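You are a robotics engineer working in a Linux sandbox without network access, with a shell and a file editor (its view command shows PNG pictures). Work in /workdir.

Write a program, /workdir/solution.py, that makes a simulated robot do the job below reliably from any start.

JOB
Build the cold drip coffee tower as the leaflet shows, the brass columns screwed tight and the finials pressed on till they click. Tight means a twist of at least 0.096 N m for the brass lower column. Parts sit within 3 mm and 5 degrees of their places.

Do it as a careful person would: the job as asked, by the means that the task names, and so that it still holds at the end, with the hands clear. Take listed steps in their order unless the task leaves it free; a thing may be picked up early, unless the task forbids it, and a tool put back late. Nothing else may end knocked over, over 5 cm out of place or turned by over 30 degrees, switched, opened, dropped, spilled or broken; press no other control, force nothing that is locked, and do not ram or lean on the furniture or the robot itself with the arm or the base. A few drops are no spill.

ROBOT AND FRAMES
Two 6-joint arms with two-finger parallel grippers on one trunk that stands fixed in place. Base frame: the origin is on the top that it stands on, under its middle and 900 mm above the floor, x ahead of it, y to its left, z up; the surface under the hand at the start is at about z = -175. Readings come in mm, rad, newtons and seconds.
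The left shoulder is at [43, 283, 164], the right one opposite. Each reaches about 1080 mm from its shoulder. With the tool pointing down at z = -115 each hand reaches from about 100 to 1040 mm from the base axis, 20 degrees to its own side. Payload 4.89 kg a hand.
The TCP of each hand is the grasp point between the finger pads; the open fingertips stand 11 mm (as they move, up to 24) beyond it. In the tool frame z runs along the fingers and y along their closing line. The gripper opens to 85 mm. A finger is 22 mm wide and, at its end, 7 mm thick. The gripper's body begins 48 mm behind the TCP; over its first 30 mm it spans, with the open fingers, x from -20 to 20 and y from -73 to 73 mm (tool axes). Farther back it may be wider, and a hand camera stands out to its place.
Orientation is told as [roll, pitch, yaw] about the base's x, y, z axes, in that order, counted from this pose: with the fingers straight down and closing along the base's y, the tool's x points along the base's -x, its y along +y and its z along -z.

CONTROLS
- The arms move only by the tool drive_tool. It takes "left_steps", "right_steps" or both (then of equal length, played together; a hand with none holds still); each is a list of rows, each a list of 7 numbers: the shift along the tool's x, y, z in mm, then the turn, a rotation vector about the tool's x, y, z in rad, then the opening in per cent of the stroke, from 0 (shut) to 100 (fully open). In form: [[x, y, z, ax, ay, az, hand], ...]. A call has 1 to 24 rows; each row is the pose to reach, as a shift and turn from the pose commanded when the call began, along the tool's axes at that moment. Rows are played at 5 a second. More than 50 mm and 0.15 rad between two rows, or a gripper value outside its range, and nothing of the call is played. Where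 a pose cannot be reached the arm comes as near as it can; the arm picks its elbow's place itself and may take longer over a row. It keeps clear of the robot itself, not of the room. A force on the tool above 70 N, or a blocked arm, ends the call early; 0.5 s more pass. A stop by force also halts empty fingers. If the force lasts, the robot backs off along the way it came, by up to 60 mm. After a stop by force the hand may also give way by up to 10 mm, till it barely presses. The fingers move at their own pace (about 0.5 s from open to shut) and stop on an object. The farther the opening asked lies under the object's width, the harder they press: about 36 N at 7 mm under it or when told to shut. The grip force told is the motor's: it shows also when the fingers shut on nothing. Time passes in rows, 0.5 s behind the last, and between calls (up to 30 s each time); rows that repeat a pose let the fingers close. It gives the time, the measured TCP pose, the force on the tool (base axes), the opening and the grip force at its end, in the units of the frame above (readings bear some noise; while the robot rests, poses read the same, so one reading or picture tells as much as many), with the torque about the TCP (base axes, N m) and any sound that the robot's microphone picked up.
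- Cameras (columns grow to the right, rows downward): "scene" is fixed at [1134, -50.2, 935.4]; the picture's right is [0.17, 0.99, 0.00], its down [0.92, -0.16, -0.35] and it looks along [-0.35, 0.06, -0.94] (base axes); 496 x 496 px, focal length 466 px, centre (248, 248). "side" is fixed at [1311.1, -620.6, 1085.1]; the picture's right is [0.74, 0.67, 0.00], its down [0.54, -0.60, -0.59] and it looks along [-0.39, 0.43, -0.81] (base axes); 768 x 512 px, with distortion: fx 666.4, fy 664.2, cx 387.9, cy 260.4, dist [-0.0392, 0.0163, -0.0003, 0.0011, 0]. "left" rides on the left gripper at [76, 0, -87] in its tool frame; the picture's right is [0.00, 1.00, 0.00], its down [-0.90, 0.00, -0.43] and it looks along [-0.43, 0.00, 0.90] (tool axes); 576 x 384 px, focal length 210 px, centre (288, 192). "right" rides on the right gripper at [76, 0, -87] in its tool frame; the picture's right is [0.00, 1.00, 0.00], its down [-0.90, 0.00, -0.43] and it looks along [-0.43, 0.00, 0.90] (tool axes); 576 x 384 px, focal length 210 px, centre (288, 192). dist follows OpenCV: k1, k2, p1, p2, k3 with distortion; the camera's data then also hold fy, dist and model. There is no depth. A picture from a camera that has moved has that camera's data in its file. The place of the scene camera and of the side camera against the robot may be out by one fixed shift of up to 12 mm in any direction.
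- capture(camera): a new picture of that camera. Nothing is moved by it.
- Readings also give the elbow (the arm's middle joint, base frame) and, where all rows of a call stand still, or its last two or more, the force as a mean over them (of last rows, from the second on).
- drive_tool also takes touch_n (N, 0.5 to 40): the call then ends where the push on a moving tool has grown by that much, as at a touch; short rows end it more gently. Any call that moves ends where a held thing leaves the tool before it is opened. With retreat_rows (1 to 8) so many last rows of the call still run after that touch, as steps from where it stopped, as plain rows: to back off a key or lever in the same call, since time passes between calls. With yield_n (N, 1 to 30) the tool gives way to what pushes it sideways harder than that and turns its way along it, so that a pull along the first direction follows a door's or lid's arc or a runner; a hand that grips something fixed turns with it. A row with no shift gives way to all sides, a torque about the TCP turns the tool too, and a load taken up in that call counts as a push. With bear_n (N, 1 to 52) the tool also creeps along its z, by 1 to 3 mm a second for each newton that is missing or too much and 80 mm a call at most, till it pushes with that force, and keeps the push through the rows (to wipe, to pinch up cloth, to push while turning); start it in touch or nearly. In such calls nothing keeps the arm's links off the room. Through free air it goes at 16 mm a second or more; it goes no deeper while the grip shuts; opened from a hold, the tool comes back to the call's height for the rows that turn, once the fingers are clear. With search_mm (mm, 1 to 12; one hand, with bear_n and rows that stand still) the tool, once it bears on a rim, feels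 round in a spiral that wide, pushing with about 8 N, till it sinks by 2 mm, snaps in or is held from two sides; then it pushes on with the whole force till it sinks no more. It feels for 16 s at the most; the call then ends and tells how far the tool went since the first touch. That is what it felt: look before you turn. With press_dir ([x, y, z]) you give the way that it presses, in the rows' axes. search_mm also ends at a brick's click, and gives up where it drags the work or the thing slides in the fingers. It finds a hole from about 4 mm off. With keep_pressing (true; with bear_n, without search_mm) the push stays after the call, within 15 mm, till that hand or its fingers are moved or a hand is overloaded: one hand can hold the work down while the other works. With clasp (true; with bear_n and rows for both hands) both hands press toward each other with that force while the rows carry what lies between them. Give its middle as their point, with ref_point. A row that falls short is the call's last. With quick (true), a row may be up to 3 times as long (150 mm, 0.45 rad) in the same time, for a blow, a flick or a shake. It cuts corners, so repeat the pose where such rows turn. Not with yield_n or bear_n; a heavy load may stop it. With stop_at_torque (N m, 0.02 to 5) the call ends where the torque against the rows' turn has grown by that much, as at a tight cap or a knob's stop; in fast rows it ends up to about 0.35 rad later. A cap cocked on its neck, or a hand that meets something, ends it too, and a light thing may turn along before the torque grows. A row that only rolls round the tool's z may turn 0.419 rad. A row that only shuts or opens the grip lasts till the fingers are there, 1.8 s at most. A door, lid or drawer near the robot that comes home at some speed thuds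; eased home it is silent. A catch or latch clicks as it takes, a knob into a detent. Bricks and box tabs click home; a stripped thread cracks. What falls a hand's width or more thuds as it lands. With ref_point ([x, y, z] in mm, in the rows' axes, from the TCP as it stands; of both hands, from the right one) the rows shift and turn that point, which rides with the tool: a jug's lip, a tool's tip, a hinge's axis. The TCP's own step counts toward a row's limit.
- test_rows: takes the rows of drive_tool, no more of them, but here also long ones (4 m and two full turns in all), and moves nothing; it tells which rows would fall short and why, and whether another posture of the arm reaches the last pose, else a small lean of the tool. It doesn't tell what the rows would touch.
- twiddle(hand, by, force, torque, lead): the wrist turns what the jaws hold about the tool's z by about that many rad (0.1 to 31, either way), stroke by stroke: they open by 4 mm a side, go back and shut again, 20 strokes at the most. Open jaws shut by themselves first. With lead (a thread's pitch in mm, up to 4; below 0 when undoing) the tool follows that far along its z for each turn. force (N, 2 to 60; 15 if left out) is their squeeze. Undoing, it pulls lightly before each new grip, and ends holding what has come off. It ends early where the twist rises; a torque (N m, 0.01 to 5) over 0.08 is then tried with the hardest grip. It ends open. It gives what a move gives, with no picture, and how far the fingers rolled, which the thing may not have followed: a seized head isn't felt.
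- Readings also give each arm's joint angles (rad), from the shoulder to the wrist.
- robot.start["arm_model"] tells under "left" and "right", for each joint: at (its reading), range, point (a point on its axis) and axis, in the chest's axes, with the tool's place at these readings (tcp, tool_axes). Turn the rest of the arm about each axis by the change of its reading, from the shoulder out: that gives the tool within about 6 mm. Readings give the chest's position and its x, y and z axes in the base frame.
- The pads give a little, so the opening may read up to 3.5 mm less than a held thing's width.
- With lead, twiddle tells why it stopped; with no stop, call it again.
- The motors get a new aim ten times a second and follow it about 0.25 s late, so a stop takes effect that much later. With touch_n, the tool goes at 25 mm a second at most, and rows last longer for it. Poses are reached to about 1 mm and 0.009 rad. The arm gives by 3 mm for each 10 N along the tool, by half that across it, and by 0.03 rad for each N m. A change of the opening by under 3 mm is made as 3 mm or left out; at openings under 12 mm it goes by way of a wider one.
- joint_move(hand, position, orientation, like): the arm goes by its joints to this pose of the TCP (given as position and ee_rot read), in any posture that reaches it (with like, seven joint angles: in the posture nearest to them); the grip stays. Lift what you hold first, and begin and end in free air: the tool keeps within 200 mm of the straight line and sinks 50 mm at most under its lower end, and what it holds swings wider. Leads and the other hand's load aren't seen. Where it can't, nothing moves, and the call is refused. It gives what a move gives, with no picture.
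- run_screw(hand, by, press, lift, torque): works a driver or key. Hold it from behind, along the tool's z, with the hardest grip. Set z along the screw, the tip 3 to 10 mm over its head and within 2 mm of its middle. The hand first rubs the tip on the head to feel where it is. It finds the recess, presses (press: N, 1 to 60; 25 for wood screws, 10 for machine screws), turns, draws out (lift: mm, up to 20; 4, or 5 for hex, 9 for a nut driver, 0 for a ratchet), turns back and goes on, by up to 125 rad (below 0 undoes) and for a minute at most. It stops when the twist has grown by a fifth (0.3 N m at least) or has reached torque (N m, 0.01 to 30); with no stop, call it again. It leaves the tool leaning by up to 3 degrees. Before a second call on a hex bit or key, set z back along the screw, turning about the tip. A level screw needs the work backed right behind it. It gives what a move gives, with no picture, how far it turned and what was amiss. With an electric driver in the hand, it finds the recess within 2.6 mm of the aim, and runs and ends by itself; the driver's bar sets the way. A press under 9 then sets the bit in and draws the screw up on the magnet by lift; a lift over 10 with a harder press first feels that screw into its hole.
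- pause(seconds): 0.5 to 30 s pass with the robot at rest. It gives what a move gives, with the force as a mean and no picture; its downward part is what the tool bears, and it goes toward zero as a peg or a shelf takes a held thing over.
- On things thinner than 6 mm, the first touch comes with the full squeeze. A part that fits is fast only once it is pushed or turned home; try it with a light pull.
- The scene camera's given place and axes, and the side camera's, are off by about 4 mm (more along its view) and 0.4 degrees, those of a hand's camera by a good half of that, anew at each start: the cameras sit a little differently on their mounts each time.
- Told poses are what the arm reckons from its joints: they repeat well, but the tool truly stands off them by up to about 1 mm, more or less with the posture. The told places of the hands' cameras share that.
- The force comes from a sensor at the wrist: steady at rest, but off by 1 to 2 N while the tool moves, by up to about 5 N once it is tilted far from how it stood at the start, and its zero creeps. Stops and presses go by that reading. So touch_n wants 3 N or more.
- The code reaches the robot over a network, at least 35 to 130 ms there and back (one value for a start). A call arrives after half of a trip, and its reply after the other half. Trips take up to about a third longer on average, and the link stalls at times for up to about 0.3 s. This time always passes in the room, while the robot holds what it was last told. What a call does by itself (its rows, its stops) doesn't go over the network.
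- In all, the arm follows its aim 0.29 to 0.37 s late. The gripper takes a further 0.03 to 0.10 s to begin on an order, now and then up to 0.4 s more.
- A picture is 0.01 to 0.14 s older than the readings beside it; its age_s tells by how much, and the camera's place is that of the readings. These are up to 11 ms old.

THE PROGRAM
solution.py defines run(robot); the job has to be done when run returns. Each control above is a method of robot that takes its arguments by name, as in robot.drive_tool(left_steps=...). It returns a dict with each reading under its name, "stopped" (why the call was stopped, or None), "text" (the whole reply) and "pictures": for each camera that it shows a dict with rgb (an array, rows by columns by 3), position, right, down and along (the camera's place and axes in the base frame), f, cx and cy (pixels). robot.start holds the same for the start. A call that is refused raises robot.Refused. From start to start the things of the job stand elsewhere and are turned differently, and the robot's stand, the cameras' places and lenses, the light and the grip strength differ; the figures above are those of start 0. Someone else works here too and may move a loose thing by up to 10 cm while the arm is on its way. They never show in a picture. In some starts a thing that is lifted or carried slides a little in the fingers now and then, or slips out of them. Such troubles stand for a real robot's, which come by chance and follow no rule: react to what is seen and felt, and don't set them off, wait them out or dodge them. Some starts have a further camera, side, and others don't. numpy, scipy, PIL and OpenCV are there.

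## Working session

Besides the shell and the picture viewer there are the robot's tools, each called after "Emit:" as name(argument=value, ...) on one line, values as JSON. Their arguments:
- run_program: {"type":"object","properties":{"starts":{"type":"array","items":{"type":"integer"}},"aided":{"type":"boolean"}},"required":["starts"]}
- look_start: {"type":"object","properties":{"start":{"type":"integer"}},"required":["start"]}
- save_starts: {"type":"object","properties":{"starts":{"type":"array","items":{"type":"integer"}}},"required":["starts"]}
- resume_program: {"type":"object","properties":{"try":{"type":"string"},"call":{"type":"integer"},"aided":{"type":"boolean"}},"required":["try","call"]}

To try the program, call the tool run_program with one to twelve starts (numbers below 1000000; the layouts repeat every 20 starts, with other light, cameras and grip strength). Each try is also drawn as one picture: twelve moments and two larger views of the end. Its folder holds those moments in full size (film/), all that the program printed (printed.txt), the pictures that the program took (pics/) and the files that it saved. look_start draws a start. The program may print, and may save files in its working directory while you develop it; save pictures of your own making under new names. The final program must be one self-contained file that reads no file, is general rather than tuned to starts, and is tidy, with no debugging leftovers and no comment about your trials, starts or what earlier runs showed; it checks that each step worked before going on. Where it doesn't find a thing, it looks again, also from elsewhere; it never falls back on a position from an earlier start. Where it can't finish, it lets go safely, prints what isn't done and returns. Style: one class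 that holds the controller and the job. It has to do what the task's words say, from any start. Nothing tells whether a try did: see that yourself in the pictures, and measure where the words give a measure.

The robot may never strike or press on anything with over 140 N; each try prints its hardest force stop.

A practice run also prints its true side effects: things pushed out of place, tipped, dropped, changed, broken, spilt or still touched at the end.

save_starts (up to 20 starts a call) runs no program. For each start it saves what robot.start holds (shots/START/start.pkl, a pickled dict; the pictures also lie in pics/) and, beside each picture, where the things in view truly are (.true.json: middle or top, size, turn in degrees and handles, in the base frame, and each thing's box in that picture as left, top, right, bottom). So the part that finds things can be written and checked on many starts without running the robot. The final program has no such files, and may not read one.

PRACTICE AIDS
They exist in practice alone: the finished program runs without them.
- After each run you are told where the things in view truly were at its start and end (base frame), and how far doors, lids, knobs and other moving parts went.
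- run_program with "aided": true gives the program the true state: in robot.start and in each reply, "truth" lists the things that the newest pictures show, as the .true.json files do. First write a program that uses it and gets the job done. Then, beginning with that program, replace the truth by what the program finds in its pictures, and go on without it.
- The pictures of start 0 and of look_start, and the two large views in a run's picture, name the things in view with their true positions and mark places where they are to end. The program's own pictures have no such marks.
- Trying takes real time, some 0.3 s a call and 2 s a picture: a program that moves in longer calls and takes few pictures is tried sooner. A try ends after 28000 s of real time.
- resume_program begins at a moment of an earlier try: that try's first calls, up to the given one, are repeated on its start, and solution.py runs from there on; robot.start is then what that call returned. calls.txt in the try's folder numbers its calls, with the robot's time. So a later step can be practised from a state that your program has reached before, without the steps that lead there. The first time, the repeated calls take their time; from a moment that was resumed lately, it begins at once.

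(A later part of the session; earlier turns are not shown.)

```bash
cd /workdir; cat dev/p1_shapes.py; cat dev/mk.sh; cat dev/fin.py
```

```text
"""Builds the cold drip coffee tower, step by step as its leaflet shows.

Parts are found by fitting their known outlines to the hand cameras' pictures. Lengths are in
mm, angles in rad; a pose is a position p and a rotation matrix R in the robot's base frame.
"""
from functools import lru_cache
from itertools import islice, product
from types import SimpleNamespace as Record

import cv2
import numpy as np
from scipy.optimize import least_squares
from scipy.spatial.distance import cdist
from scipy.spatial.transform import Rotation

UP = np.array([0.0, 0.0, 1.0])
TOOL_DOWN = np.diag([-1.0, 1.0, -1.0])
TABLE_Z = -175.0
TRAY_FLOOR = 4.0
TRAY_SIZE = np.array([303.0, 264.0, 13.4])
LEAFLET_CORNERS = np.array([(0, -212, 0), (0, 212, 0), (-152, 212, 265), (-152, -212, 265)], float)
COLUMN_CIRCLE = 60.0
THIRD = 2 * np.pi / 3
RAY_STEPS = np.linspace(0, 1, 40)


# ---------------------------------------------------------------- geometry

def turn(rotvec):
    return Rotation.from_rotvec(rotvec).as_matrix()


def spin(angle):
    return turn(angle * UP)


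def unit(vector):
    return vector / (np.linalg.norm(vector, axis=-1, keepdims=True) + 1e-9)


def bearing(vector):
    return np.arctan2(vector[1], vector[0])


def heading(R):
    return bearing(R[:, 0])


def tilt(R):
    return np.arccos(np.clip(R[2, 2], -1, 1))


def angle_between(R, other):
    return Rotation.from_matrix(R.T @ other).magnitude()


def leaning(azimuth, angle):
    """The turn that leans the upright by the angle toward the azimuth."""
    return spin(azimuth) @ turn([0, angle, 0])


def at_height(p, z):
    return np.array([p[0], p[1], z])


def level_distance(a, b):
    return np.hypot(a[0] - b[0], a[1] - b[1])


def wrap(angle, period=2 * np.pi):
    return (angle + period / 2) % period - period / 2


def radial(angle):
    return np.stack([np.cos(angle), np.sin(angle), np.zeros_like(angle)], axis=-1)


def arc(centre, r, start=0.0, end=2 * np.pi):
    """Points and tangents of a level arc."""
    n = int(np.clip(r * (end - start) / 2.5, 10, 56))
    angles = start + (end - start) * (np.arange(n) + 0.5) / n
    return np.asarray(centre) + r * radial(angles), radial(angles + np.pi / 2)


def line(a, b):
    """Points and tangents of a straight edge."""
    a, b = np.asarray(a, float), np.asarray(b, float)
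    length = np.linalg.norm(b - a)
    n = max(3, int(length / 3))
    return a + (b - a) * (np.arange(n)[:, None] + 0.5) / n, np.tile((b - a) / length, (n, 1))


def ring(r, z, n=10):
    return r * radial(np.arange(n) * 2 * np.pi / n) + z * UP


def stack(*heights):
    return np.outer(heights, UP)


def rectangle(length, width, z, corner=0.0):
    """The four sides of a level rectangle, each cut short at its corners."""
    x, y = length / 2, width / 2
    return [edge for s in (-1, 1) for edge in (line((s * x, corner - y, z), (s * x, y - corner, z)),
                                               line((corner - x, s * y, z), (x - corner, s * y, z)))]


def grid(*axes):
    return np.stack(np.meshgrid(*axes, indexing="ij"), axis=-1).reshape(-1, len(axes))


def span(reach, step):
    return step * np.arange(-round(reach / step), round(reach / step) + 1)


# ---------------------------------------------------------------- the parts

def lathe(section, rims=(), at=(0, 0, 0), sides=True):
    """A turned solid: its (radius, height) section and the corners of it that show as rims."""
    section = np.array(section, float)
    radius, top = section.max(axis=0)
    solid = np.zeros((int(4 * top) + 8, int(8 * radius) + 16), np.uint8)
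    middle = solid.shape[1] // 2
    for side in (-1, 1):
        cv2.fillPoly(solid, [np.int32(np.round(section * [4 * side, 4] + [middle, 4]))], 1)
    solid = cv2.erode(solid, np.ones((5, 5), np.uint8))[:, middle:]
    walls = [(a, b) for a, b in zip(section, section[1:]) if sides and b[1] > a[1] + 4]
    levels = [level for a, b in zip(section, section[1:])
              for level in np.linspace(a, b, int(np.linalg.norm(b - a) / 5) + 2)[1:]]
    return Record(section=section, rims=section[list(rims)], walls=walls, solid=solid > 0,
                  skin=np.vstack([ring(r, z, 8 + int(r)) for r, z in levels]) + at,
                  at=np.array(at, float), radius=radius, top=top)


def resting_tilts(piece):
    """The tilts at which a turned solid can lie on a flat top, and the one at which it tips over."""
    rows, radii = np.nonzero(piece.solid)
    r, z = (piece.section - [0, np.average(rows, weights=radii + 0.5) / 4 - 1]).T
    tilts = np.radians(np.arange(181))
    lift = (np.outer(np.sin(tilts), r) - np.outer(np.cos(tilts), z)).max(axis=1)
    lowest = [k for k in range(181) if lift[k] == lift[max(k - 8, 0):k + 9].min()]
    return tilts[lowest], tilts[np.argmax(np.diff(lift) < 0)]


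def shape(pieces, colour, core, curves=(), period=None, rest=TRAY_FLOOR, clear=False):
    """colour: HSV bounds of the points in core; period: the turn after which it looks the same;
    rest: how high over the table its underside waits; clear: what lies behind it shows through."""
    body = pieces[0]
    widest = body.section[body.section[:, 0] > body.radius - 0.5, 1]
    tilts, tipping = resting_tilts(body)
    return Record(pieces=pieces, colour=colour, core=np.array(core, float), curves=list(curves),
                  period=period, rest=rest, clear=clear, tilts=[0.0] if period else list(tilts),
                  tipping=tipping, waist=widest.mean(), skin=np.vstack([s.skin for s in pieces]),
                  height=max(s.at[2] + s.top for s in pieces),
                  radius=max(np.hypot(*s.at[:2]) + s.radius for s in pieces))


def edges_only(curves):
    return Record(pieces=[], curves=curves, period=2 * np.pi, height=0.0)


def column_places():
    return COLUMN_CIRCLE * radial(THIRD * np.arange(3))


def column(shoulder, top, colour):
    section = [(0, 0), (8.8, 0), (8.8, shoulder), (4.7, shoulder), (4.7, top - 2), (3, top), (0, top)]
    return shape([lathe(section, (1, 2, 4))], colour, stack(*np.linspace(5, top - 8, 14)))


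def base_shape():
    plate = lathe([(0, 0), (82, 0), (82, 18), (80, 20), (0, 20)], sides=False)
    collar = lathe([(30.3, 0), (36, 0), (36, 6), (32.3, 6)], (0, 1, 2, 3), (0, 0, 20))
    studs = [lathe([(0, 0), (3, 0), (3, 11), (2, 12), (0, 12)], (1, 2), at + 20 * UP)
             for at in column_places()]
    label = [(points - [60, 0, 0], tangents) for points, tangents in rectangle(13.2, 50.2, 20.3)]
    return shape([plate, collar] + studs, ((26, 68), (0.08, 0.6), (0.5, 1)), ring(34.2, 26, 16),
                 label, 2 * np.pi, 0.0)


def shelf_shape():
    pieces = [lathe([(18.7, 0), (41, 0), (41, 8), (18.7, 8)], (3,), sides=False)]
    curves = []
    for k, at in enumerate(column_places()):
        angle, out, side = k * THIRD, at / COLUMN_CIRCLE, 13.4 * radial(k * THIRD + np.pi / 2)
        pieces.append(lathe([(5.4, 0), (13.4, 0), (13.4, 8), (5.4, 8)], (3,), at, False))
        pieces.append(lathe([(0, 0), (10, 0), (10, 8), (0, 8)], (), 44 * out, False))
        curves += [arc(at + 8 * UP, 13.4, angle - 1.5, angle + 1.5),
                   arc(8 * UP, 41, angle + 0.37, angle + THIRD - 0.37)]
        curves += [line(40 * out + s * side + 8 * UP, at + s * side + 8 * UP) for s in (-1, 1)]
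    return shape(pieces, WALNUT, ring(30, 8, 12), curves, THIRD, TRAY_FLOOR + 12)


WALNUT = ((14, 34), (0.26, 0.62), (0.15, 0.85))
BRASS = ((33, 68), (0.38, 1), (0.2, 1))
SHAPES = {
    "base": base_shape(),
    "shelf": shelf_shape(),
    "tray": edges_only([edge for d in (-3, 3) for edge in rectangle(*TRAY_SIZE + [d, d, 0], 18)]),
    "leaflet": edges_only(list(map(line, LEAFLET_CORNERS, np.roll(LEAFLET_CORNERS, 1, axis=0)))),
    "brass column": column(95, 116, BRASS),
    "black column": column(80, 97, ((-180, 360), (0, 0.42), (0, 0.55))),
    "finial": shape(
        [lathe([(0, 13), (5, 13), (5.7, 0), (9.3, 0), (9.3, 15.7), (4.9, 20.3), (0, 20.3)], (2, 3, 4, 5))],
        ((33, 68), (0.33, 1), (0.2, 1)), np.vstack([ring(6, 5, 5), ring(6, 14, 5)])),
    "carafe": shape(
        [lathe([(0, 0), (29.5, 0), (29.5, 37), (21, 55), (21, 65), (17.5, 65), (17.5, 55), (0, 55)],
               (1, 4, 5))],
        ((-180, 360), (0, 0.3), (0.42, 1)), np.vstack([ring(19, 65), ring(12, 50, 5)]), clear=True),
    "funnel": shape(
        [lathe([(0, 0), (15, 0), (16, 8), (23.5, 8), (23.5, 20), (20.4, 20), (5, 3), (0, 3)],
               (1, 3, 4, 5))],
        ((212, 232), (0.48, 1), (0.15, 1)), np.vstack([ring(19, 18), ring(11, 12, 5)])),
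    "cup": shape(
        [lathe([(0, 0), (17, 0), (17, 13.5), (26.6, 13.5), (27, 59), (24, 59), (24, 17.5), (0, 17.5)],
               (1, 3, 4, 5))],
        ((16, 38), (0.45, 1), (0.25, 1)), np.vstack([ring(16, 22), ring(16, 42)]), clear=True),
    "chamber": shape(
        [lathe([(0, 0), (17, 0), (17, 13.5), (29.5, 13.5), (29.5, 70), (26.5, 70), (26.5, 17.5),
                (0, 17.5)], (1, 3, 4, 5))],
        ((198, 216), (0.26, 0.64), (0.3, 1)), np.vstack([ring(18, 22), ring(18, 50)]), clear=True),
    "valve": shape(
        [lathe([(0, 0), (11, 0), (11, 11), (5.8, 11), (5.8, 42), (4.8, 43), (0, 43)], (1, 2, 4))],
        ((-15, 12), (0.4, 1), (0.2, 1)), np.vstack([ring(7, 7, 6), stack(16, 24, 32, 39)])),
    "filter": shape(
        [lathe([(0, 0), (21.5, 0), (23, 1.5), (23, 5), (6, 5), (6, 31), (5, 32), (0, 32)],
               (2, 3, 5))],
        ((-180, 360), (0, 0.16), (0.63, 1)), ring(16, 5, 12)),
    "spreader": shape(
        [lathe([(0, 0), (23, 0), (23, 6), (27, 6), (27, 9), (7, 9), (7, 22), (6, 23), (0, 23)],
               (1, 3, 4, 5, 6))],
        ((-180, 360), (0, 0.2), (0.3, 1)), np.vstack([ring(25, 8.5, 16), ring(15, 9, 4)])),
    "lid": shape(
        [lathe([(0, 0), (25.5, 0), (25.5, 6), (29.5, 6), (29.5, 11), (9, 11), (9, 24), (7.5, 25.5),
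                (0, 25.5)], (1, 3, 4, 5, 6))],
        WALNUT, np.vstack([ring(24, 11), ring(13, 11, 5)])),
}
TRAY_COLOURS = {"right": ((62, 140), (0.12, 0.55), (0.3, 1)),
                "left": ((150, 260), (0.03, 0.3), (0.25, 0.9))}


def thing(kind, p, R=None):
    return Record(kind=kind, shape=SHAPES[kind], p=np.array(p, float),
                  R=np.eye(3) if R is None else R, examined=False)


def moved(item, shift, R=None, about=None):
    """A copy of the thing, turned by R about a point (its own origin if none), then shifted."""
    R = np.eye(3) if R is None else R
    about = item.p if about is None else about
    return Record(**{**vars(item), "p": about + R @ (item.p - about) + shift, "R": R @ item.R})


def skin_of(item):
    return item.p + item.shape.skin @ item.R.T


def top_of(item):
    return skin_of(item)[:, 2].max()


def bottom_of(item):
    return skin_of(item)[:, 2].min()


def middle_of(item):
    return item.p + item.shape.height / 2 * item.R[:, 2]


def resting(kind, R, place):
    """A thing in the attitude R, its middle over the place and its lowest point level with it."""
    item = thing(kind, np.zeros(3), R)
    return moved(item, place - at_height(middle_of(item), bottom_of(item)))


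def without(items, item):
    return [other for other in items if other is not item]


def pixels(image, uv):
    cols = np.clip(np.rint(uv[..., 0]), 0, image.shape[1] - 1).astype(int)
    rows = np.clip(np.rint(uv[..., 1]), 0, image.shape[0] - 1).astype(int)
    return image[rows, cols]


def within(points, piece):
    """Which of the points, given from the piece's foot, lie in its solid."""
    cells = np.stack([np.hypot(points[..., 0], points[..., 1]), points[..., 2] + 1], axis=-1)
    return pixels(piece.solid, 4 * cells)


def overlap(item, others):
    """The share of a thing's skin that lies in other things, even if it is a little higher up."""
    points = skin_of(item) + 1.5 * UP
    return np.any([within((points - other.p) @ other.R - piece.at, piece)
                   for other in others for piece in other.shape.pieces], axis=0).mean()


def behind(points, eye, piece):
    """Which of the points, given in the frame of the piece's part, it hides from the eye."""
    start, ray = points - piece.at, unit(eye - points)
    to_middle, reach = piece.top / 2 * UP - start, np.hypot(piece.radius, piece.top / 2)
    closest = (to_middle * ray).sum(axis=1, keepdims=True)
    hit = np.linalg.norm(to_middle - closest * ray, axis=1) < reach
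    if hit.any():
        first, last = (np.maximum(closest[hit] + way, 0.7) for way in (-reach, reach))
        path = start[hit, None] + (first + (last - first) * RAY_STEPS)[..., None] * ray[hit, None]
        hit[hit] = within(path, piece).any(axis=1)
    return hit


def unhidden(points, eye, items):
    seen = np.ones(len(points), bool)
    for item in items:
        local, local_eye = (points - item.p) @ item.R, (eye - item.p) @ item.R
        for piece in item.shape.pieces:
            seen &= ~behind(local, local_eye, piece)
    return seen


def outline(item, eye, others=()):
    """Points and tangents of the thing's edges that can be seen from the eye, one to a pixel."""
    curves = list(item.shape.curves)
    for piece in item.shape.pieces:
        curves += [arc(piece.at + z * UP, r) for r, z in piece.rims]
        x, y, z = (eye - item.p) @ item.R - piece.at
        for (r0, z0), (r1, z1) in piece.walls:
            cos = (r0 + (z - z0) * (r1 - r0) / (z1 - z0)) / max(np.hypot(x, y), 1e-6)
            for side in (-1, 1) if abs(cos) < 1 else ():
                out = radial(np.arctan2(y, x) + side * np.arccos(cos))
                curves.append(line(piece.at + r0 * out + z0 * UP, piece.at + r1 * out + z1 * UP))
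    points = np.vstack([c[0] for c in curves]) @ item.R.T + item.p
    tangents = np.vstack([c[1] for c in curves]) @ item.R.T
    seen = np.flatnonzero(unhidden(points, eye, [item, *others]))
    cells = np.rint(150 * unit(points[seen] - eye)) @ [1, 400, 160000]
    seen = seen[np.unique(cells, return_index=True)[1]]
    return points[seen], tangents[seen]


def merged(items, eye):
    """One rigid thing made of all the edges of the items that can be seen from the eye."""
    origin = items[0].p
    edges = [outline(item, eye, without(items, item)) for item in items]
    form = edges_only([(points - origin, tangents) for points, tangents in edges])
    return Record(shape=form, p=origin, R=np.eye(3))


# ---------------------------------------------------------------- the hand and its room

SIDE = {"left": 1, "right": -1}
OTHER = {"left": "right", "right": "left"}
STROKE = 85.0
ARM_AXIS = np.array([60.0, 420.0, 164.0])
ARM_REACH = 808.0
LENS = np.array([75.7, 0.0, -87.4])
LENS_AXES = np.array([[0, 1, 0], [-0.90264, 0, -0.43039], [-0.43039, 0, 0.90264]])
LENS_BOX = ((54, -22, -110), (100, 22, -66))


def tool_down(yaw, pitch=0.0):
    return leaning(yaw, pitch) @ TOOL_DOWN


def yaw_of(R):
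    return heading(R @ TOOL_DOWN)


def finger_reach(opening):
    """How far the fingertips stand beyond the TCP at this opening."""
    return 24.2 - 57.15 + np.sqrt(57.15 ** 2 - (opening / 2 - 6) ** 2)


def finger_boxes(opening):
    """Boxes (low corner, high corner) in the tool's frame that hold the fingers and the palm."""
    tip, half = finger_reach(opening), opening / 2
    boxes = [((-20, -73, -100), (20, 73, -48))]
    for low, high in (((-11.5, half, tip - 40), (11.5, half + 7, tip)),
                      ((-7.5, half, tip - 40), (7.5, half + 14, tip - 5)),
                      ((-19.5, min(half, 8), -60), (19.5, half + 14, tip - 38)),
                      ((-14, half, -60), (14, half + 40, tip - 43))):
        boxes += [(low, high), ((low[0], -high[1], low[2]), (high[0], -low[1], high[2]))]
    return np.array(boxes, float)


@lru_cache
def gripper_balls(opening):
    """Balls (x, y, z, radius) in the tool's frame that make up the gripper and its camera."""
    balls = [grid([0], [0], np.arange(-110, -240, -20), [42])]
    for low, high in np.concatenate([finger_boxes(opening), [LENS_BOX]]):
        box = grid(*[np.linspace(a, b, int((b - a) / 5) + 2) for a, b in zip(low, high)], [0])
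        balls.append(box[((box[:, :3] == low) | (box[:, :3] == high)).any(axis=1)])
    return np.vstack(balls)


def wrist_joints(hand, p, R):
    """The middles of the wrist's three joints, from the tool's end on, and the shoulder."""
    side, last = SIDE[hand], p - 242 * R[:, 2]
    axis = ARM_AXIS * [1, side, 1]
    across = radial(bearing(last - axis) + side * np.arcsin(134 / level_distance(last, axis)) + np.pi / 2)
    middle = last + 100 * unit(np.cross(across, R[:, 2]))
    return last, middle, middle + 127 * side * across, axis - 134 * side * across


def within_reach(hand, p, R, spare=6.0):
    """Whether the arm is long enough for the pose and its last joint can turn that far."""
    last, middle, _, shoulder = wrist_joints(hand, p, R)
    rolled = np.arccos(np.clip(unit(middle - last) @ R[:, 0], -1, 1))
    return np.linalg.norm(middle - shoulder) < ARM_REACH - spare and rolled < 2.8 and abs(yaw_of(R)) < 2.7


def reaching(hand, place, spare):
    """This hand if it reaches the place with so much to spare or is the nearer, else the other."""
    return hand if place[1] * SIDE[hand] > 0 or within_reach(hand, place, TOOL_DOWN, spare) else OTHER[hand]


def drawn_in(hand, p, R):
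    """The pose, drawn level toward the shoulder where the arm is too short for it."""
    _, middle, _, shoulder = wrist_joints(hand, p, R)
    excess = level_distance(middle, shoulder) - np.sqrt(ARM_REACH ** 2 - (middle - shoulder)[2] ** 2)
    return p - max(excess, 0) * unit(at_height(middle - shoulder, 0)), R


def in_steps(start, stops, pace):
    """Poses along straight lines from the start through the stops, each a row from the last."""
    path = []
    for (p0, R0), (p, R) in zip([start, *stops], stops):
        swing = Rotation.from_matrix(R0.T @ R).as_rotvec()
        n = int(np.ceil(max(1, np.linalg.norm(p - p0) / pace, np.linalg.norm(swing) / 0.145) - 1e-6))
        path += [(p0 + (p - p0) * k / n, R0 @ turn(swing * k / n)) for k in range(1, n + 1)]
    return path


def hand_balls(hand, p, R, opening):
    """Balls (x, y, z, radius) that make up the gripper and the wrist at a pose."""
    balls = gripper_balls(opening).copy()
    balls[:, :3] = balls[:, :3] @ R.T + p
    last, middle, first, _ = wrist_joints(hand, p, R)
    wrist = np.vstack([np.linspace(last, middle, 3), np.linspace(middle, first, 4)])
    return np.vstack([balls, np.column_stack([wrist, np.full(len(wrist), 58.0)])])


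def balls_of(item):
    return np.insert(skin_of(item), 3, 0.0, axis=1)


def posts_of(items):
    """Upright posts (x, y, radius, top) that hold the things."""
    posts = [np.zeros((0, 4))]
    for item in items:
        if tilt(item.R) > 0.1:
            posts.append(np.insert(skin_of(item), 2, 1.0, axis=1))
            continue
        for piece in item.shape.pieces:
            r, z = piece.section[piece.section[:, 0] > 0].T
            posts.append(np.insert(item.p + (piece.at + stack(*z)) @ item.R.T, 2, r, axis=1))
    return np.vstack(posts)


def clearance(balls, posts, enough=12.0):
    """The least gap between balls and posts, up to enough. A gap in height counts fourfold."""
    gap, lowest = enough, balls[:, 2] - balls[:, 3]
    for band in np.array_split(posts[np.argsort(posts[:, 3])], 8):
        low = lowest < band[:, 3].max(initial=-np.inf) + enough / 4
        aside = cdist(balls[low, :2], band[:, :2]) - band[:, 2] - balls[low, 3:]
        gap = np.maximum(aside, 4 * (lowest[low, None] - band[:, 3])).min(initial=gap)
    return gap


def height_near(posts, place, reach):
    """The highest top of the posts within reach of a place."""
    return posts[cdist(posts[:, :2], [place[:2]])[:, 0] < posts[:, 2] + reach, 3].max(initial=TABLE_Z)


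def posts_at(item, posts):
    """Posts that are given in a thing's frame, in the base frame."""
    return np.insert(posts[:, [0, 1, 3]] @ item.R.T + item.p, 2, posts[:, 2], axis=1)


PARKED = np.array([620.0, 600.0, 130.0])                                # of the left hand
PARKED_POSTS = grid([220, 420, 620], PARKED[1:2], [150], [600])
BENCH_POSTS = grid([100], span(700, 100), [140], [0])
LEAFLET_POSTS = np.vstack([grid([-152 * k], span(210, 21), [15], [265 * min(k, 1) + 15])
                           for k in np.arange(9) / 7])
TRAY_POSTS = np.vstack([np.insert(points, 2, 3.5, axis=1) for points, _ in rectangle(*TRAY_SIZE)]
                       + [grid(span(120, 30), span(105, 35), [25], [TRAY_FLOOR])])
BASKET_POSTS = grid(span(240, 60), [-235, -295, -355], [45], [120])     # from the right tray's middle


def option(p, R, width, opening, cost, then=()):
    """A pose for the hand, which needs room there open and shut, and at the poses that follow."""
    return Record(p=p, R=R, width=width, opening=opening, cost=cost,
                  stances=[(p, R, width), (p, R, opening), *then])


def roomiest(hand, options, posts, roomy=10.0):
    """The option that gives the hand most room between the posts at the least cost."""
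    best, best_merit = None, -np.inf
    for pose in sorted(options, key=lambda pose: pose.cost):
        if roomy - pose.cost > best_merit and all(within_reach(hand, p, R) for p, R, _ in pose.stances):
            pose.room = min(clearance(hand_balls(hand, *stance), posts, roomy) for stance in pose.stances)
            merit = pose.room + 8 * min(pose.room - 2, 0) - pose.cost
            if merit > best_merit:
                best, best_merit = pose, merit
    if best is None:
        raise RuntimeError(f"a part lies beyond the reach of the {hand} hand")
    return best
#!/bin/bash
# mk.sh [final | dev | resume RUN CALL]   (scenarios in scen.txt)
cd /workdir/dev
cat p1_shapes.py p2_vision.py p3_robot.py > ../solution.py
case "$1" in
 final) sed -i '/# DBG$/d' ../solution.py;;
 dev) printf "\n_N0 = 0\n_RESUME = None\n" >> ../solution.py; cat scen.txt devfoot.py >> ../solution.py;;
 resume) printf "\n_N0 = $3\n_RESUME = '/workdir/runs/$2/state$3.pkl'\n" >> ../solution.py; cat scen.txt devfoot.py >> ../solution.py;;
esac
python3 -c "import ast;ast.parse(open('../solution.py').read())"
"""offline helpers for runs of final builds"""
exec(open('/workdir/dev/off.py').read())
import json, glob, os
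def pic(run,n):
    f=glob.glob(f'/workdir/runs/{run}/pics/{n:03d}_*.png')[0]
    d=json.load(open(f[:-4]+'.json')); d['rgb']=cv2.imread(f)[...,::-1].copy(); return d, f.split('_')[-1][:-4]
def nums(run): return sorted({int(os.path.basename(f).split('_')[0]) for f in glob.glob(f'/workdir/runs/{run}/pics/*.png')})
def fview(run,n,mount=None,width=85):
    d,hand=pic(run,n)
    v=make_view(d,np.zeros(6) if mount is None else mount[hand]); v.R=v.told_axes.T@LENS_AXES; v.p=v.told_eye-v.R@LENS; v.rgb=d['rgb']; v.hand=hand
    for low,high in finger_boxes(width): cover(v,grid(*zip(low,high))@v.R.T+v.p)
    return v
class Fake:
    Refused=RuntimeError
    start={h+k:v for h in SIDE for k,v in (('_position',[620,600*SIDE[h],130]),('_ee_rot',[0,0,0]))}
def rebuild(run,upto,seen):
    b=TowerBuilder(Fake()); N=nums(run)
    lf=find_leaflet([make_view(pic_) for pic_ in [dict(json.load(open(f[:-4]+'.json')),rgb=cv2.imread(f)[...,::-1].copy()) for f in sorted(glob.glob(f'/workdir/runs/{run}/pics/*_scene.png'))]])
    b.fixtures=np.vstack([b.fixtures,posts_at(lf,LEAFLET_POSTS)])
    for hand,ns in (('right',N[2:8]),('left',N[8:14])):
        vs=[fview(run,n) for n in ns[:5]]; base=standing(vs[0],'base',b.table_z,3)[0]
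        mount,base,share=fit_mount(vs,base)
        if not b.tower: b.table_z=base.p[2]
        base.p[2]=b.table_z; b.mount[hand],b.tower[0]=mount,base
        v=fview(run,ns[5],b.mount); tray=find_tray(v,TRAY_COLOURS[hand],b.table_z)
        b.fixtures=np.vstack([b.fixtures,posts_at(tray,np.vstack([TRAY_POSTS,BASKET_POSTS]) if hand=='right' else TRAY_POSTS)])
        b.take_stock(v,[k for k,h in HANDLING.items() if h.hand==hand])
    return b
def restore(run,f,upto,seen,order=None):
    b=TowerBuilder(Fake()); vars(b).update(pickle.load(open(f,'rb')))
    for t in b.things(): t.shape=SHAPES[t.kind]
    for step in STEPS[:upto]:
        b.tower[step.number]=b.seat(step)
        c=[i for i in b.loose if i.kind==step.kind]
        b.loose=without(b.loose,min(c,key=lambda i:level_distance(i.p,b.tower[0].p)))
    v=fview(run,seen,b.mount); b.follow_tower(v)
    return b
```

```bash
cd /workdir; cat dev/p2_vision.py
```

```text
# ---------------------------------------------------------------- pictures

WOOD = np.array([0.52, 0.40, 0.30])
TABLE_TOP = grid(np.arange(250, 880, 15), span(600, 15), [TABLE_Z])


def make_view(picture, mount=np.zeros(6)):
    """Prepares a picture for fitting; mount is the shift and turn of the camera in its own axes."""
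    rgb = picture["rgb"].astype(np.float32) / 255
    left, _, right = np.linalg.svd(np.array([picture[k] for k in ("right", "down", "along")]))
    lab = cv2.cvtColor(rgb, cv2.COLOR_RGB2Lab)
    soft = cv2.GaussianBlur(lab, (0, 0), 0.7)
    du, dv = (cv2.Sobel(soft, cv2.CV_32F, i, 1 - i, scale=1 / 8) for i in (1, 0))
    uu, vv, uv = (du * du).sum(axis=2), (dv * dv).sum(axis=2), (du * dv).sum(axis=2)
    free = np.zeros(rgb.shape[:2], np.uint8)
    free[3:-3, 3:-3] = 1
    view = remounted(Record(told_eye=np.array(picture["position"], float), told_axes=left @ right,
                            f=picture["f"], centre=np.array([picture["cx"], picture["cy"]]) - 0.5,
                            grain=np.dstack([uu - vv, 2 * uv]) / (uu + vv + 3.0)[..., None],
                            lab=lab, free=free), mount)
    view.hsv = cv2.cvtColor(cv2.GaussianBlur(balanced(view, rgb), (0, 0), 0.6), cv2.COLOR_RGB2HSV)
    view.hsv[..., 0] -= 360 * (view.hsv[..., 0] > 330)
    return view


def balanced(view, rgb):
    """The picture without its colour cast, as told by the table's wood."""
    uv = project(view, TABLE_TOP)
    r, g, b = colours = pixels(rgb, uv[pixels(view.free, uv) > 0]).T
    wood = colours[:, (r > 0.2) & (g < 0.9 * r) & (b < 0.75 * r) & (b < g)]
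    if wood.shape[1] < 30:
        return rgb
    gain = np.float32(WOOD / np.median(wood, axis=1))
    return np.minimum(np.minimum(rgb * gain, gain.min()) / np.sqrt(gain[1]), 1)


def remounted(view, mount):
    return Record(**{**vars(view), "eye": view.told_eye + mount[:3] @ view.told_axes,
                     "axes": turn(mount[3:]) @ view.told_axes})


def project(view, points):
    seen = (points - view.eye) @ view.axes.T
    return view.centre + view.f * seen[..., :2] / np.maximum(seen[..., 2:], 5.0)


def on_level(view, uv, z):
    """Where the rays of pixels meet the level z."""
    rays = np.column_stack([(uv - view.centre) / view.f, np.ones(len(uv))]) @ view.axes
    return view.eye + rays * (z - view.eye[2]) / rays[:, 2:]


def normals(view, points, tangents):
    return unit(project(view, points + 0.1 * tangents) - project(view, points))[..., ::-1] * [1, -1]


def cover(view, points):
    """Takes what lies behind the convex hull of the points out of the view."""
    hull = cv2.convexHull(np.int32(np.clip(project(view, points), -4000, 4000)))
    cv2.fillConvexPoly(view.free, hull, 0)
    cv2.polylines(view.free, [hull], True, 0, 3)


def cover_thing(view, item):
    for piece in item.shape.pieces:
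        cover(view, item.p + piece.skin @ item.R.T)


def cover_edges(view, item, others=()):
    points, tangents = outline(item, view.eye, others)
    ends = project(view, points[:, None] + tangents[:, None] * [[-1.5], [1.5]])
    cv2.polylines(view.free, list(np.int32(np.clip(np.rint(ends), -9, 4000))), False, 0, 2)


def rub_out(view, item):
    """Takes a known thing out of the view, but for a flat top on which something may lie."""
    if item.shape.period:
        cover_edges(view, item)
    else:
        cover_thing(view, item)


def in_sight(view, item, others=()):
    """The share of the thing's outline that lies open in the view."""
    points = outline(item, view.eye, others)[0]
    return pixels(view.free, project(view, points)).sum() / max(len(outline(item, view.eye)[0]), 1)


def coloured(view, bounds):
    low, high = np.array(bounds, np.float32).T
    return ((view.hsv >= low) & (view.hsv <= high)).all(axis=2)


def edge_scores(view, points, tangents, shifts):
    """For each shift of an outline, how well the picture's edges run along it (up to 1)."""
    n = normals(view, points + shifts.mean(axis=0), tangents)
    wanted = np.column_stack([n[:, 0] ** 2 - n[:, 1] ** 2, 2 * n[:, 0] * n[:, 1]])
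    uv = project(view, points + shifts[:, None])
    free = pixels(view.free, uv)
    agreement = (pixels(view.grain, uv) * wanted).sum(axis=2)
    return (agreement * free).sum(axis=1) / np.maximum(free.sum(axis=1), 0.5 * len(points) + 1)


def nearest_edges(view, uv, n, reach):
    """Where an edge crosses the normal of each outline pixel, and which of them have one."""
    if not len(uv):
        return uv, np.zeros(0, bool)
    steps = np.arange(-reach - 0.75, reach + 0.76, 0.25)
    profile = 0
    for aside in (-1, 0, 1):
        at = uv[:, None] + steps[:, None] * n[:, None] + aside * (n[:, None, ::-1] * [1, -1])
        profile = profile + cv2.remap(view.lab, at.astype(np.float32), None, cv2.INTER_CUBIC) / 3
    slope, steps = np.linalg.norm(profile[:, 4:] - profile[:, :-4], axis=2), steps[3:-3]
    before, here, after = slope[:, :-2], slope[:, 1:-1], slope[:, 2:]
    merit = here * (here >= before) * (here > after) * np.exp(-0.5 * (steps / reach) ** 2)
    best = np.arange(len(uv)), merit.argmax(axis=1)
    bend = np.minimum(before[best] - 2 * here[best] + after[best], -1e-6)
    offset = steps[best[1]] + np.clip(0.125 * (before[best] - after[best]) / bend, -0.25, 0.25)
    return uv + offset[:, None] * n, merit[best] > 2.0


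def solve(scene, spread, others=(), reaches=(3, 2, 1.5, 1.5)):
    """Fits outlines to edges. scene(x) lists (view, thing) pairs for the unknowns x, which are
    expected within spread of zero. Returns x and the share of the outline that met an edge."""
    spread = np.asarray(spread, float)
    x, share = np.zeros(len(spread)), 0.0
    for reach in reaches:
        matches, total = [], 0
        for view, item in scene(x):
            points, tangents = outline(item, view.eye, others)
            seen = pixels(view.free, project(view, points)) > 0
            points, n = points[seen], normals(view, points[seen], tangents[seen])
            edges, found = nearest_edges(view, project(view, points), n, reach)
            matches.append(((points[found] - item.p) @ item.R, edges[found], n[found]))
            total += len(points)
        if total < 12:
            return x, 0.0

        def misses(x):
            return np.concatenate([((project(view, local @ item.R.T + item.p) - edges) * n).sum(axis=1)
                                   for (view, item), (local, edges, n) in zip(scene(x), matches)])

        miss = misses(x)
        slopes = np.column_stack([misses(x + step) - miss for step in np.diag(spread / 100)]) * 100
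        change = np.zeros(len(x))
        for _ in range(6):
            weight = 2.0 / (1 + ((miss + slopes @ change) / (0.25 * reach)) ** 2)
            change = -np.linalg.solve((slopes.T * weight) @ slopes + np.eye(len(x)),
                                      (slopes.T * weight) @ miss + x / spread)
        x = x + change * spread
        share = (np.abs(miss + slopes @ change) < 0.7).sum() / total
    return x, share


def settle(views, item, freedoms, others=()):
    """Fits a thing's pose. freedoms: rows of (shift, rotation vector), each as long as expected."""
    freedoms = np.array(freedoms, float)

    def posed(x):
        return moved(item, x @ freedoms[:, :3], turn(x @ freedoms[:, 3:]), middle_of(item))

    x, share = solve(lambda x: [(view, posed(x)) for view in views], np.ones(len(freedoms)), others)
    return posed(x), share


def apart(view, item, other):
    """By how many pixels the outlines of two poses of a thing lie apart in the view."""
    points, tangents = outline(item, view.eye)
    steps = project(view, (points - item.p) @ item.R @ other.R.T + other.p) - project(view, points)
    across = np.abs((steps * normals(view, points, tangents)).sum(axis=1))
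    return np.percentile(across * pixels(view.free, project(view, points)), 90)


STILL = np.zeros((1, 3))
ON_LEVEL = np.diag([3, 3, 0, 0, 0, 0.05])[[0, 1, 5]]
ANY_WAY = np.diag([3, 3, 3, 0.1, 0.1, 0.1])


def level_shifts(reach, step):
    return grid(span(reach, step), span(reach, step), [0.0])


def best_shift(views, item, shifts, turns=STILL, others=()):
    """The thing at that shift and turn where its outline meets most edges, and its score."""
    best, best_score = item, -1.0
    for rotvec in turns:
        turned = moved(item, 0, turn(rotvec), middle_of(item))
        scores = np.mean([edge_scores(view, *outline(turned, view.eye, others), shifts)
                          for view in views], axis=0)
        if scores.max() > best_score:
            best, best_score = moved(turned, shifts[scores.argmax()]), scores.max()
    return best, best_score


def near(view, item, reach, others=()):
    """Roughly where the view shows a thing that is within reach of its last place."""
    turns = stack(*span(0.07, 0.035)) if item.shape.period else STILL
    return best_shift([view], item, level_shifts(reach, 1.0), turns, others)[0]


def follow(view, item, reach, others=()):
    """Fits a thing near its last place. Returns it and the share of its outline that was met."""
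    return settle([view], near(view, item, reach, others), ON_LEVEL, others)


def sight(view, item):
    """Fits a standing thing as one view shows it, however far off the camera's told place is."""
    ray = unit(item.p - view.eye)
    fits = [settle([view], near(view, moved(item, depth * ray), 10), [*ON_LEVEL, (*4 * ray, 0, 0, 0)])
            for depth in (-9, -3, 3, 9)]
    return max(fits, key=lambda fit: fit[1])[0]


def colour_share(view, item, shifts, mask):
    uv = project(view, item.shape.core @ item.R.T + item.p + shifts[:, None])
    free = pixels(view.free, uv)
    return (pixels(mask, uv) * free).sum(axis=1) / np.maximum(free.sum(axis=1), 0.6 * uv.shape[1])


def likeness(view, item):
    """How far the view shows the thing's colour in its place (0 to 1)."""
    if item.shape.clear:
        return 1.0
    return min(colour_share(view, item, STILL, coloured(view, item.shape.colour))[0] / 0.7, 1.0)


def rated(views, item, others=(), freedoms=ON_LEVEL):
    """The thing fitted where it is, with the trust that the pictures give it (0 to 1)."""
    item, share = settle(views, item, freedoms, others)
    score = best_shift(views, item, STILL, others=others)[1]
    colours = [likeness(view, item) for view in views]
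    item.trust = min(max(colours), 2.5 * np.median(colours)) * np.sqrt(share * max(score, 0.0))
    return item


def support(view, item, others):
    """How much edge in the view the thing's pose explains beyond what chance would."""
    points, tangents = outline(item, view.eye, others)
    seen = pixels(view.free, project(view, points)) > 0
    length = np.linalg.norm(project(view, points + tangents) - project(view, points), axis=1)[seen].sum()
    return (edge_scores(view, points[seen], tangents[seen], STILL)[0] - 0.3) * length


def attitudes(kind, angle, z):
    """A thing resting at this tilt on the level z, turned to all sides."""
    turns = int(np.clip(0.55 * SHAPES[kind].height, 20, 64)) if np.sin(angle) > 0.01 else 1
    return [resting(kind, leaning(2 * np.pi * k / turns, angle), z * UP) for k in range(turns)]


def detect(view, poses, centre, reach, most):
    """The likeliest places, best first, within reach of the centre, of a thing in one of the poses."""
    form = poses[0].shape
    mask = coloured(view, form.colour) | form.clear
    tile, hits = grid(np.arange(-24, 24, 2.0), np.arange(-24, 24, 2.0), [0.0]), [np.zeros((1, 5))]
    for k, pose in enumerate(poses):
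        for middle in at_height(centre, 0) + level_shifts(reach, 48.0):
            item = moved(pose, middle)
            colour = colour_share(view, item, tile, mask)
            shifts, colour = tile[colour > 0.55], colour[colour > 0.55]
            if len(shifts):
                points, tangents = outline(item, view.eye)
                if form.period:
                    round_part = np.linalg.norm((points - item.p) @ item.R[:, :2], axis=1) < 41.5
                    points, tangents = points[round_part], tangents[round_part]
                scores = edge_scores(view, points, tangents, shifts) * np.minimum(1, colour / 0.8)
                hits.append(np.column_stack([scores, np.full(len(scores), k), middle + shifts])[scores > 0.2])
    hits, found = np.vstack(hits), []
    while len(found) < most and hits[:, 0].any():
        _, k, *place = hits[hits[:, 0].argmax()]
        hits[np.linalg.norm(hits[:, 2:] - place, axis=1) < form.radius + 4, 0] = 0
        item = moved(poses[int(k)], place)
        turns = np.outer(np.arange(0, form.period or 0.04, 0.04), item.R[:, 2])
        found.append(rated([view], best_shift([view], item, level_shifts(2, 1.0), turns)[0]))
    return sorted(found, key=lambda item: -item.trust)


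def standing(view, kind, table_z, most):
    """The likeliest places in the view of things of a kind that wait on the table."""
    poses = attitudes(kind, 0.0, table_z + SHAPES[kind].rest)
    return detect(view, poses, view.eye + [50, 0, 0], 240, most)


def refine(views, item, others):
    """Fits a thing that is only roughly known, in place and attitude, to several views."""
    for axis in np.vstack([np.eye(3), np.eye(3) / 2]):
        item = best_shift(views, item, grid(*[span(3, 1.5)] * 3), np.outer(span(0.24, 0.08), axis), others)[0]
    return rated(views, item, others, ANY_WAY)


def recognise(views, hunch, others, table_z):
    """Works out from several views how a thing lies that is suspected in about this place."""
    def merit(item):
        shown = sum(support(view, item, others) * (0.5 + 0.5 * likeness(view, item)) for view in views)
        return shown * (1 - 0.02 * tilt(item.R)) - 20 * max(table_z - 2.5 - bottom_of(item), 0)

    form, guesses = hunch.shape, [hunch]
    slants = [a for a in np.arange(0.35, 1.5 if form.period else 3.0, 0.35)
              if np.abs(np.subtract(form.tilts, a)).min() > 0.17]
    for angle in form.tilts + slants:
        poses = attitudes(hunch.kind, angle, bottom_of(hunch))
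        for view in views[:2 if angle in slants else 4]:
            guesses += detect(view, poses, middle_of(hunch), 0, 1)
    around = grid(span(16, 2), span(16, 2), span(24, 2))
    guesses = sorted((best_shift(views, guess, around, others=others)[0] for guess in guesses), key=merit)
    distinct = [guess for k, guess in enumerate(guesses)
                if all(angle_between(guess.R, better.R) > 0.1 for better in guesses[k + 1:])]
    item = max((refine(views, guess, others) for guess in distinct[-8:]), key=merit)
    off = min(np.subtract(form.tilts, tilt(item.R)), key=abs)
    level = moved(item, 0, turn(off * unit(np.cross(UP, item.R[:, 2]))), middle_of(item))
    level = rated(views, level, others, ANY_WAY[[0, 1, 2, 5]])
    return level if level.trust > item.trust - 0.04 and abs(off) < 0.15 else item


def fit_mount(views, base):
    """From several views of the base: how the camera sits, where the base stands, and the share
    of its outline that is then met."""
    spread = np.array([2.5, 2.5, 4] + [0.004] * 3 + [8, 8, 1.0, 0.05])
    marks = ring(COLUMN_CIRCLE, 20, 6)

    def scene(x):
        item = moved(base, x[6:9], spin(x[9]))
        return [(remounted(view, x[:6]), item) for view in views]

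    def marked(pairs):
        return np.ravel([project(view, marks @ item.R.T + item.p) for view, item in pairs])

    sighted = marked([(view, sight(view, base)) for view in views])
    rough = spread * least_squares(lambda x: np.append(2 * (marked(scene(x * spread)) - sighted), x),
                                   np.zeros(len(spread)), loss="soft_l1").x
    x, share = solve(lambda x: scene(rough + x), spread)
    return (rough + x)[:6], scene(rough + x)[0][1], share


def find_tray(view, bounds, table_z):
    """The tray of this colour, or None."""
    mask = np.uint8(coloured(view, bounds)) * view.free
    blobs, _ = cv2.findContours(mask, cv2.RETR_EXTERNAL, cv2.CHAIN_APPROX_NONE)
    if not blobs:
        return None
    border = on_level(view, max(blobs, key=cv2.contourArea)[:, 0], table_z + TRAY_SIZE[2])
    tray = thing("tray", [*cv2.minAreaRect(np.float32(border[:, :2]))[0], table_z])
    tray = best_shift([view], tray, level_shifts(33, 3), stack(*span(0.4, 0.02)))[0]
    tray, score = best_shift([view], tray, level_shifts(3, 0.5), stack(*span(0.02, 0.004)))
    return tray if score > 0.5 else None


def find_leaflet(views):
    """The leaflet, which leans on its stand behind the left tray."""
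    places = grid(np.arange(380, 610, 4), np.arange(0, 400, 4), [0])
    return best_shift(views, thing("leaflet", TABLE_Z * UP), places, stack(*span(0.44, 0.02)))[0]
```

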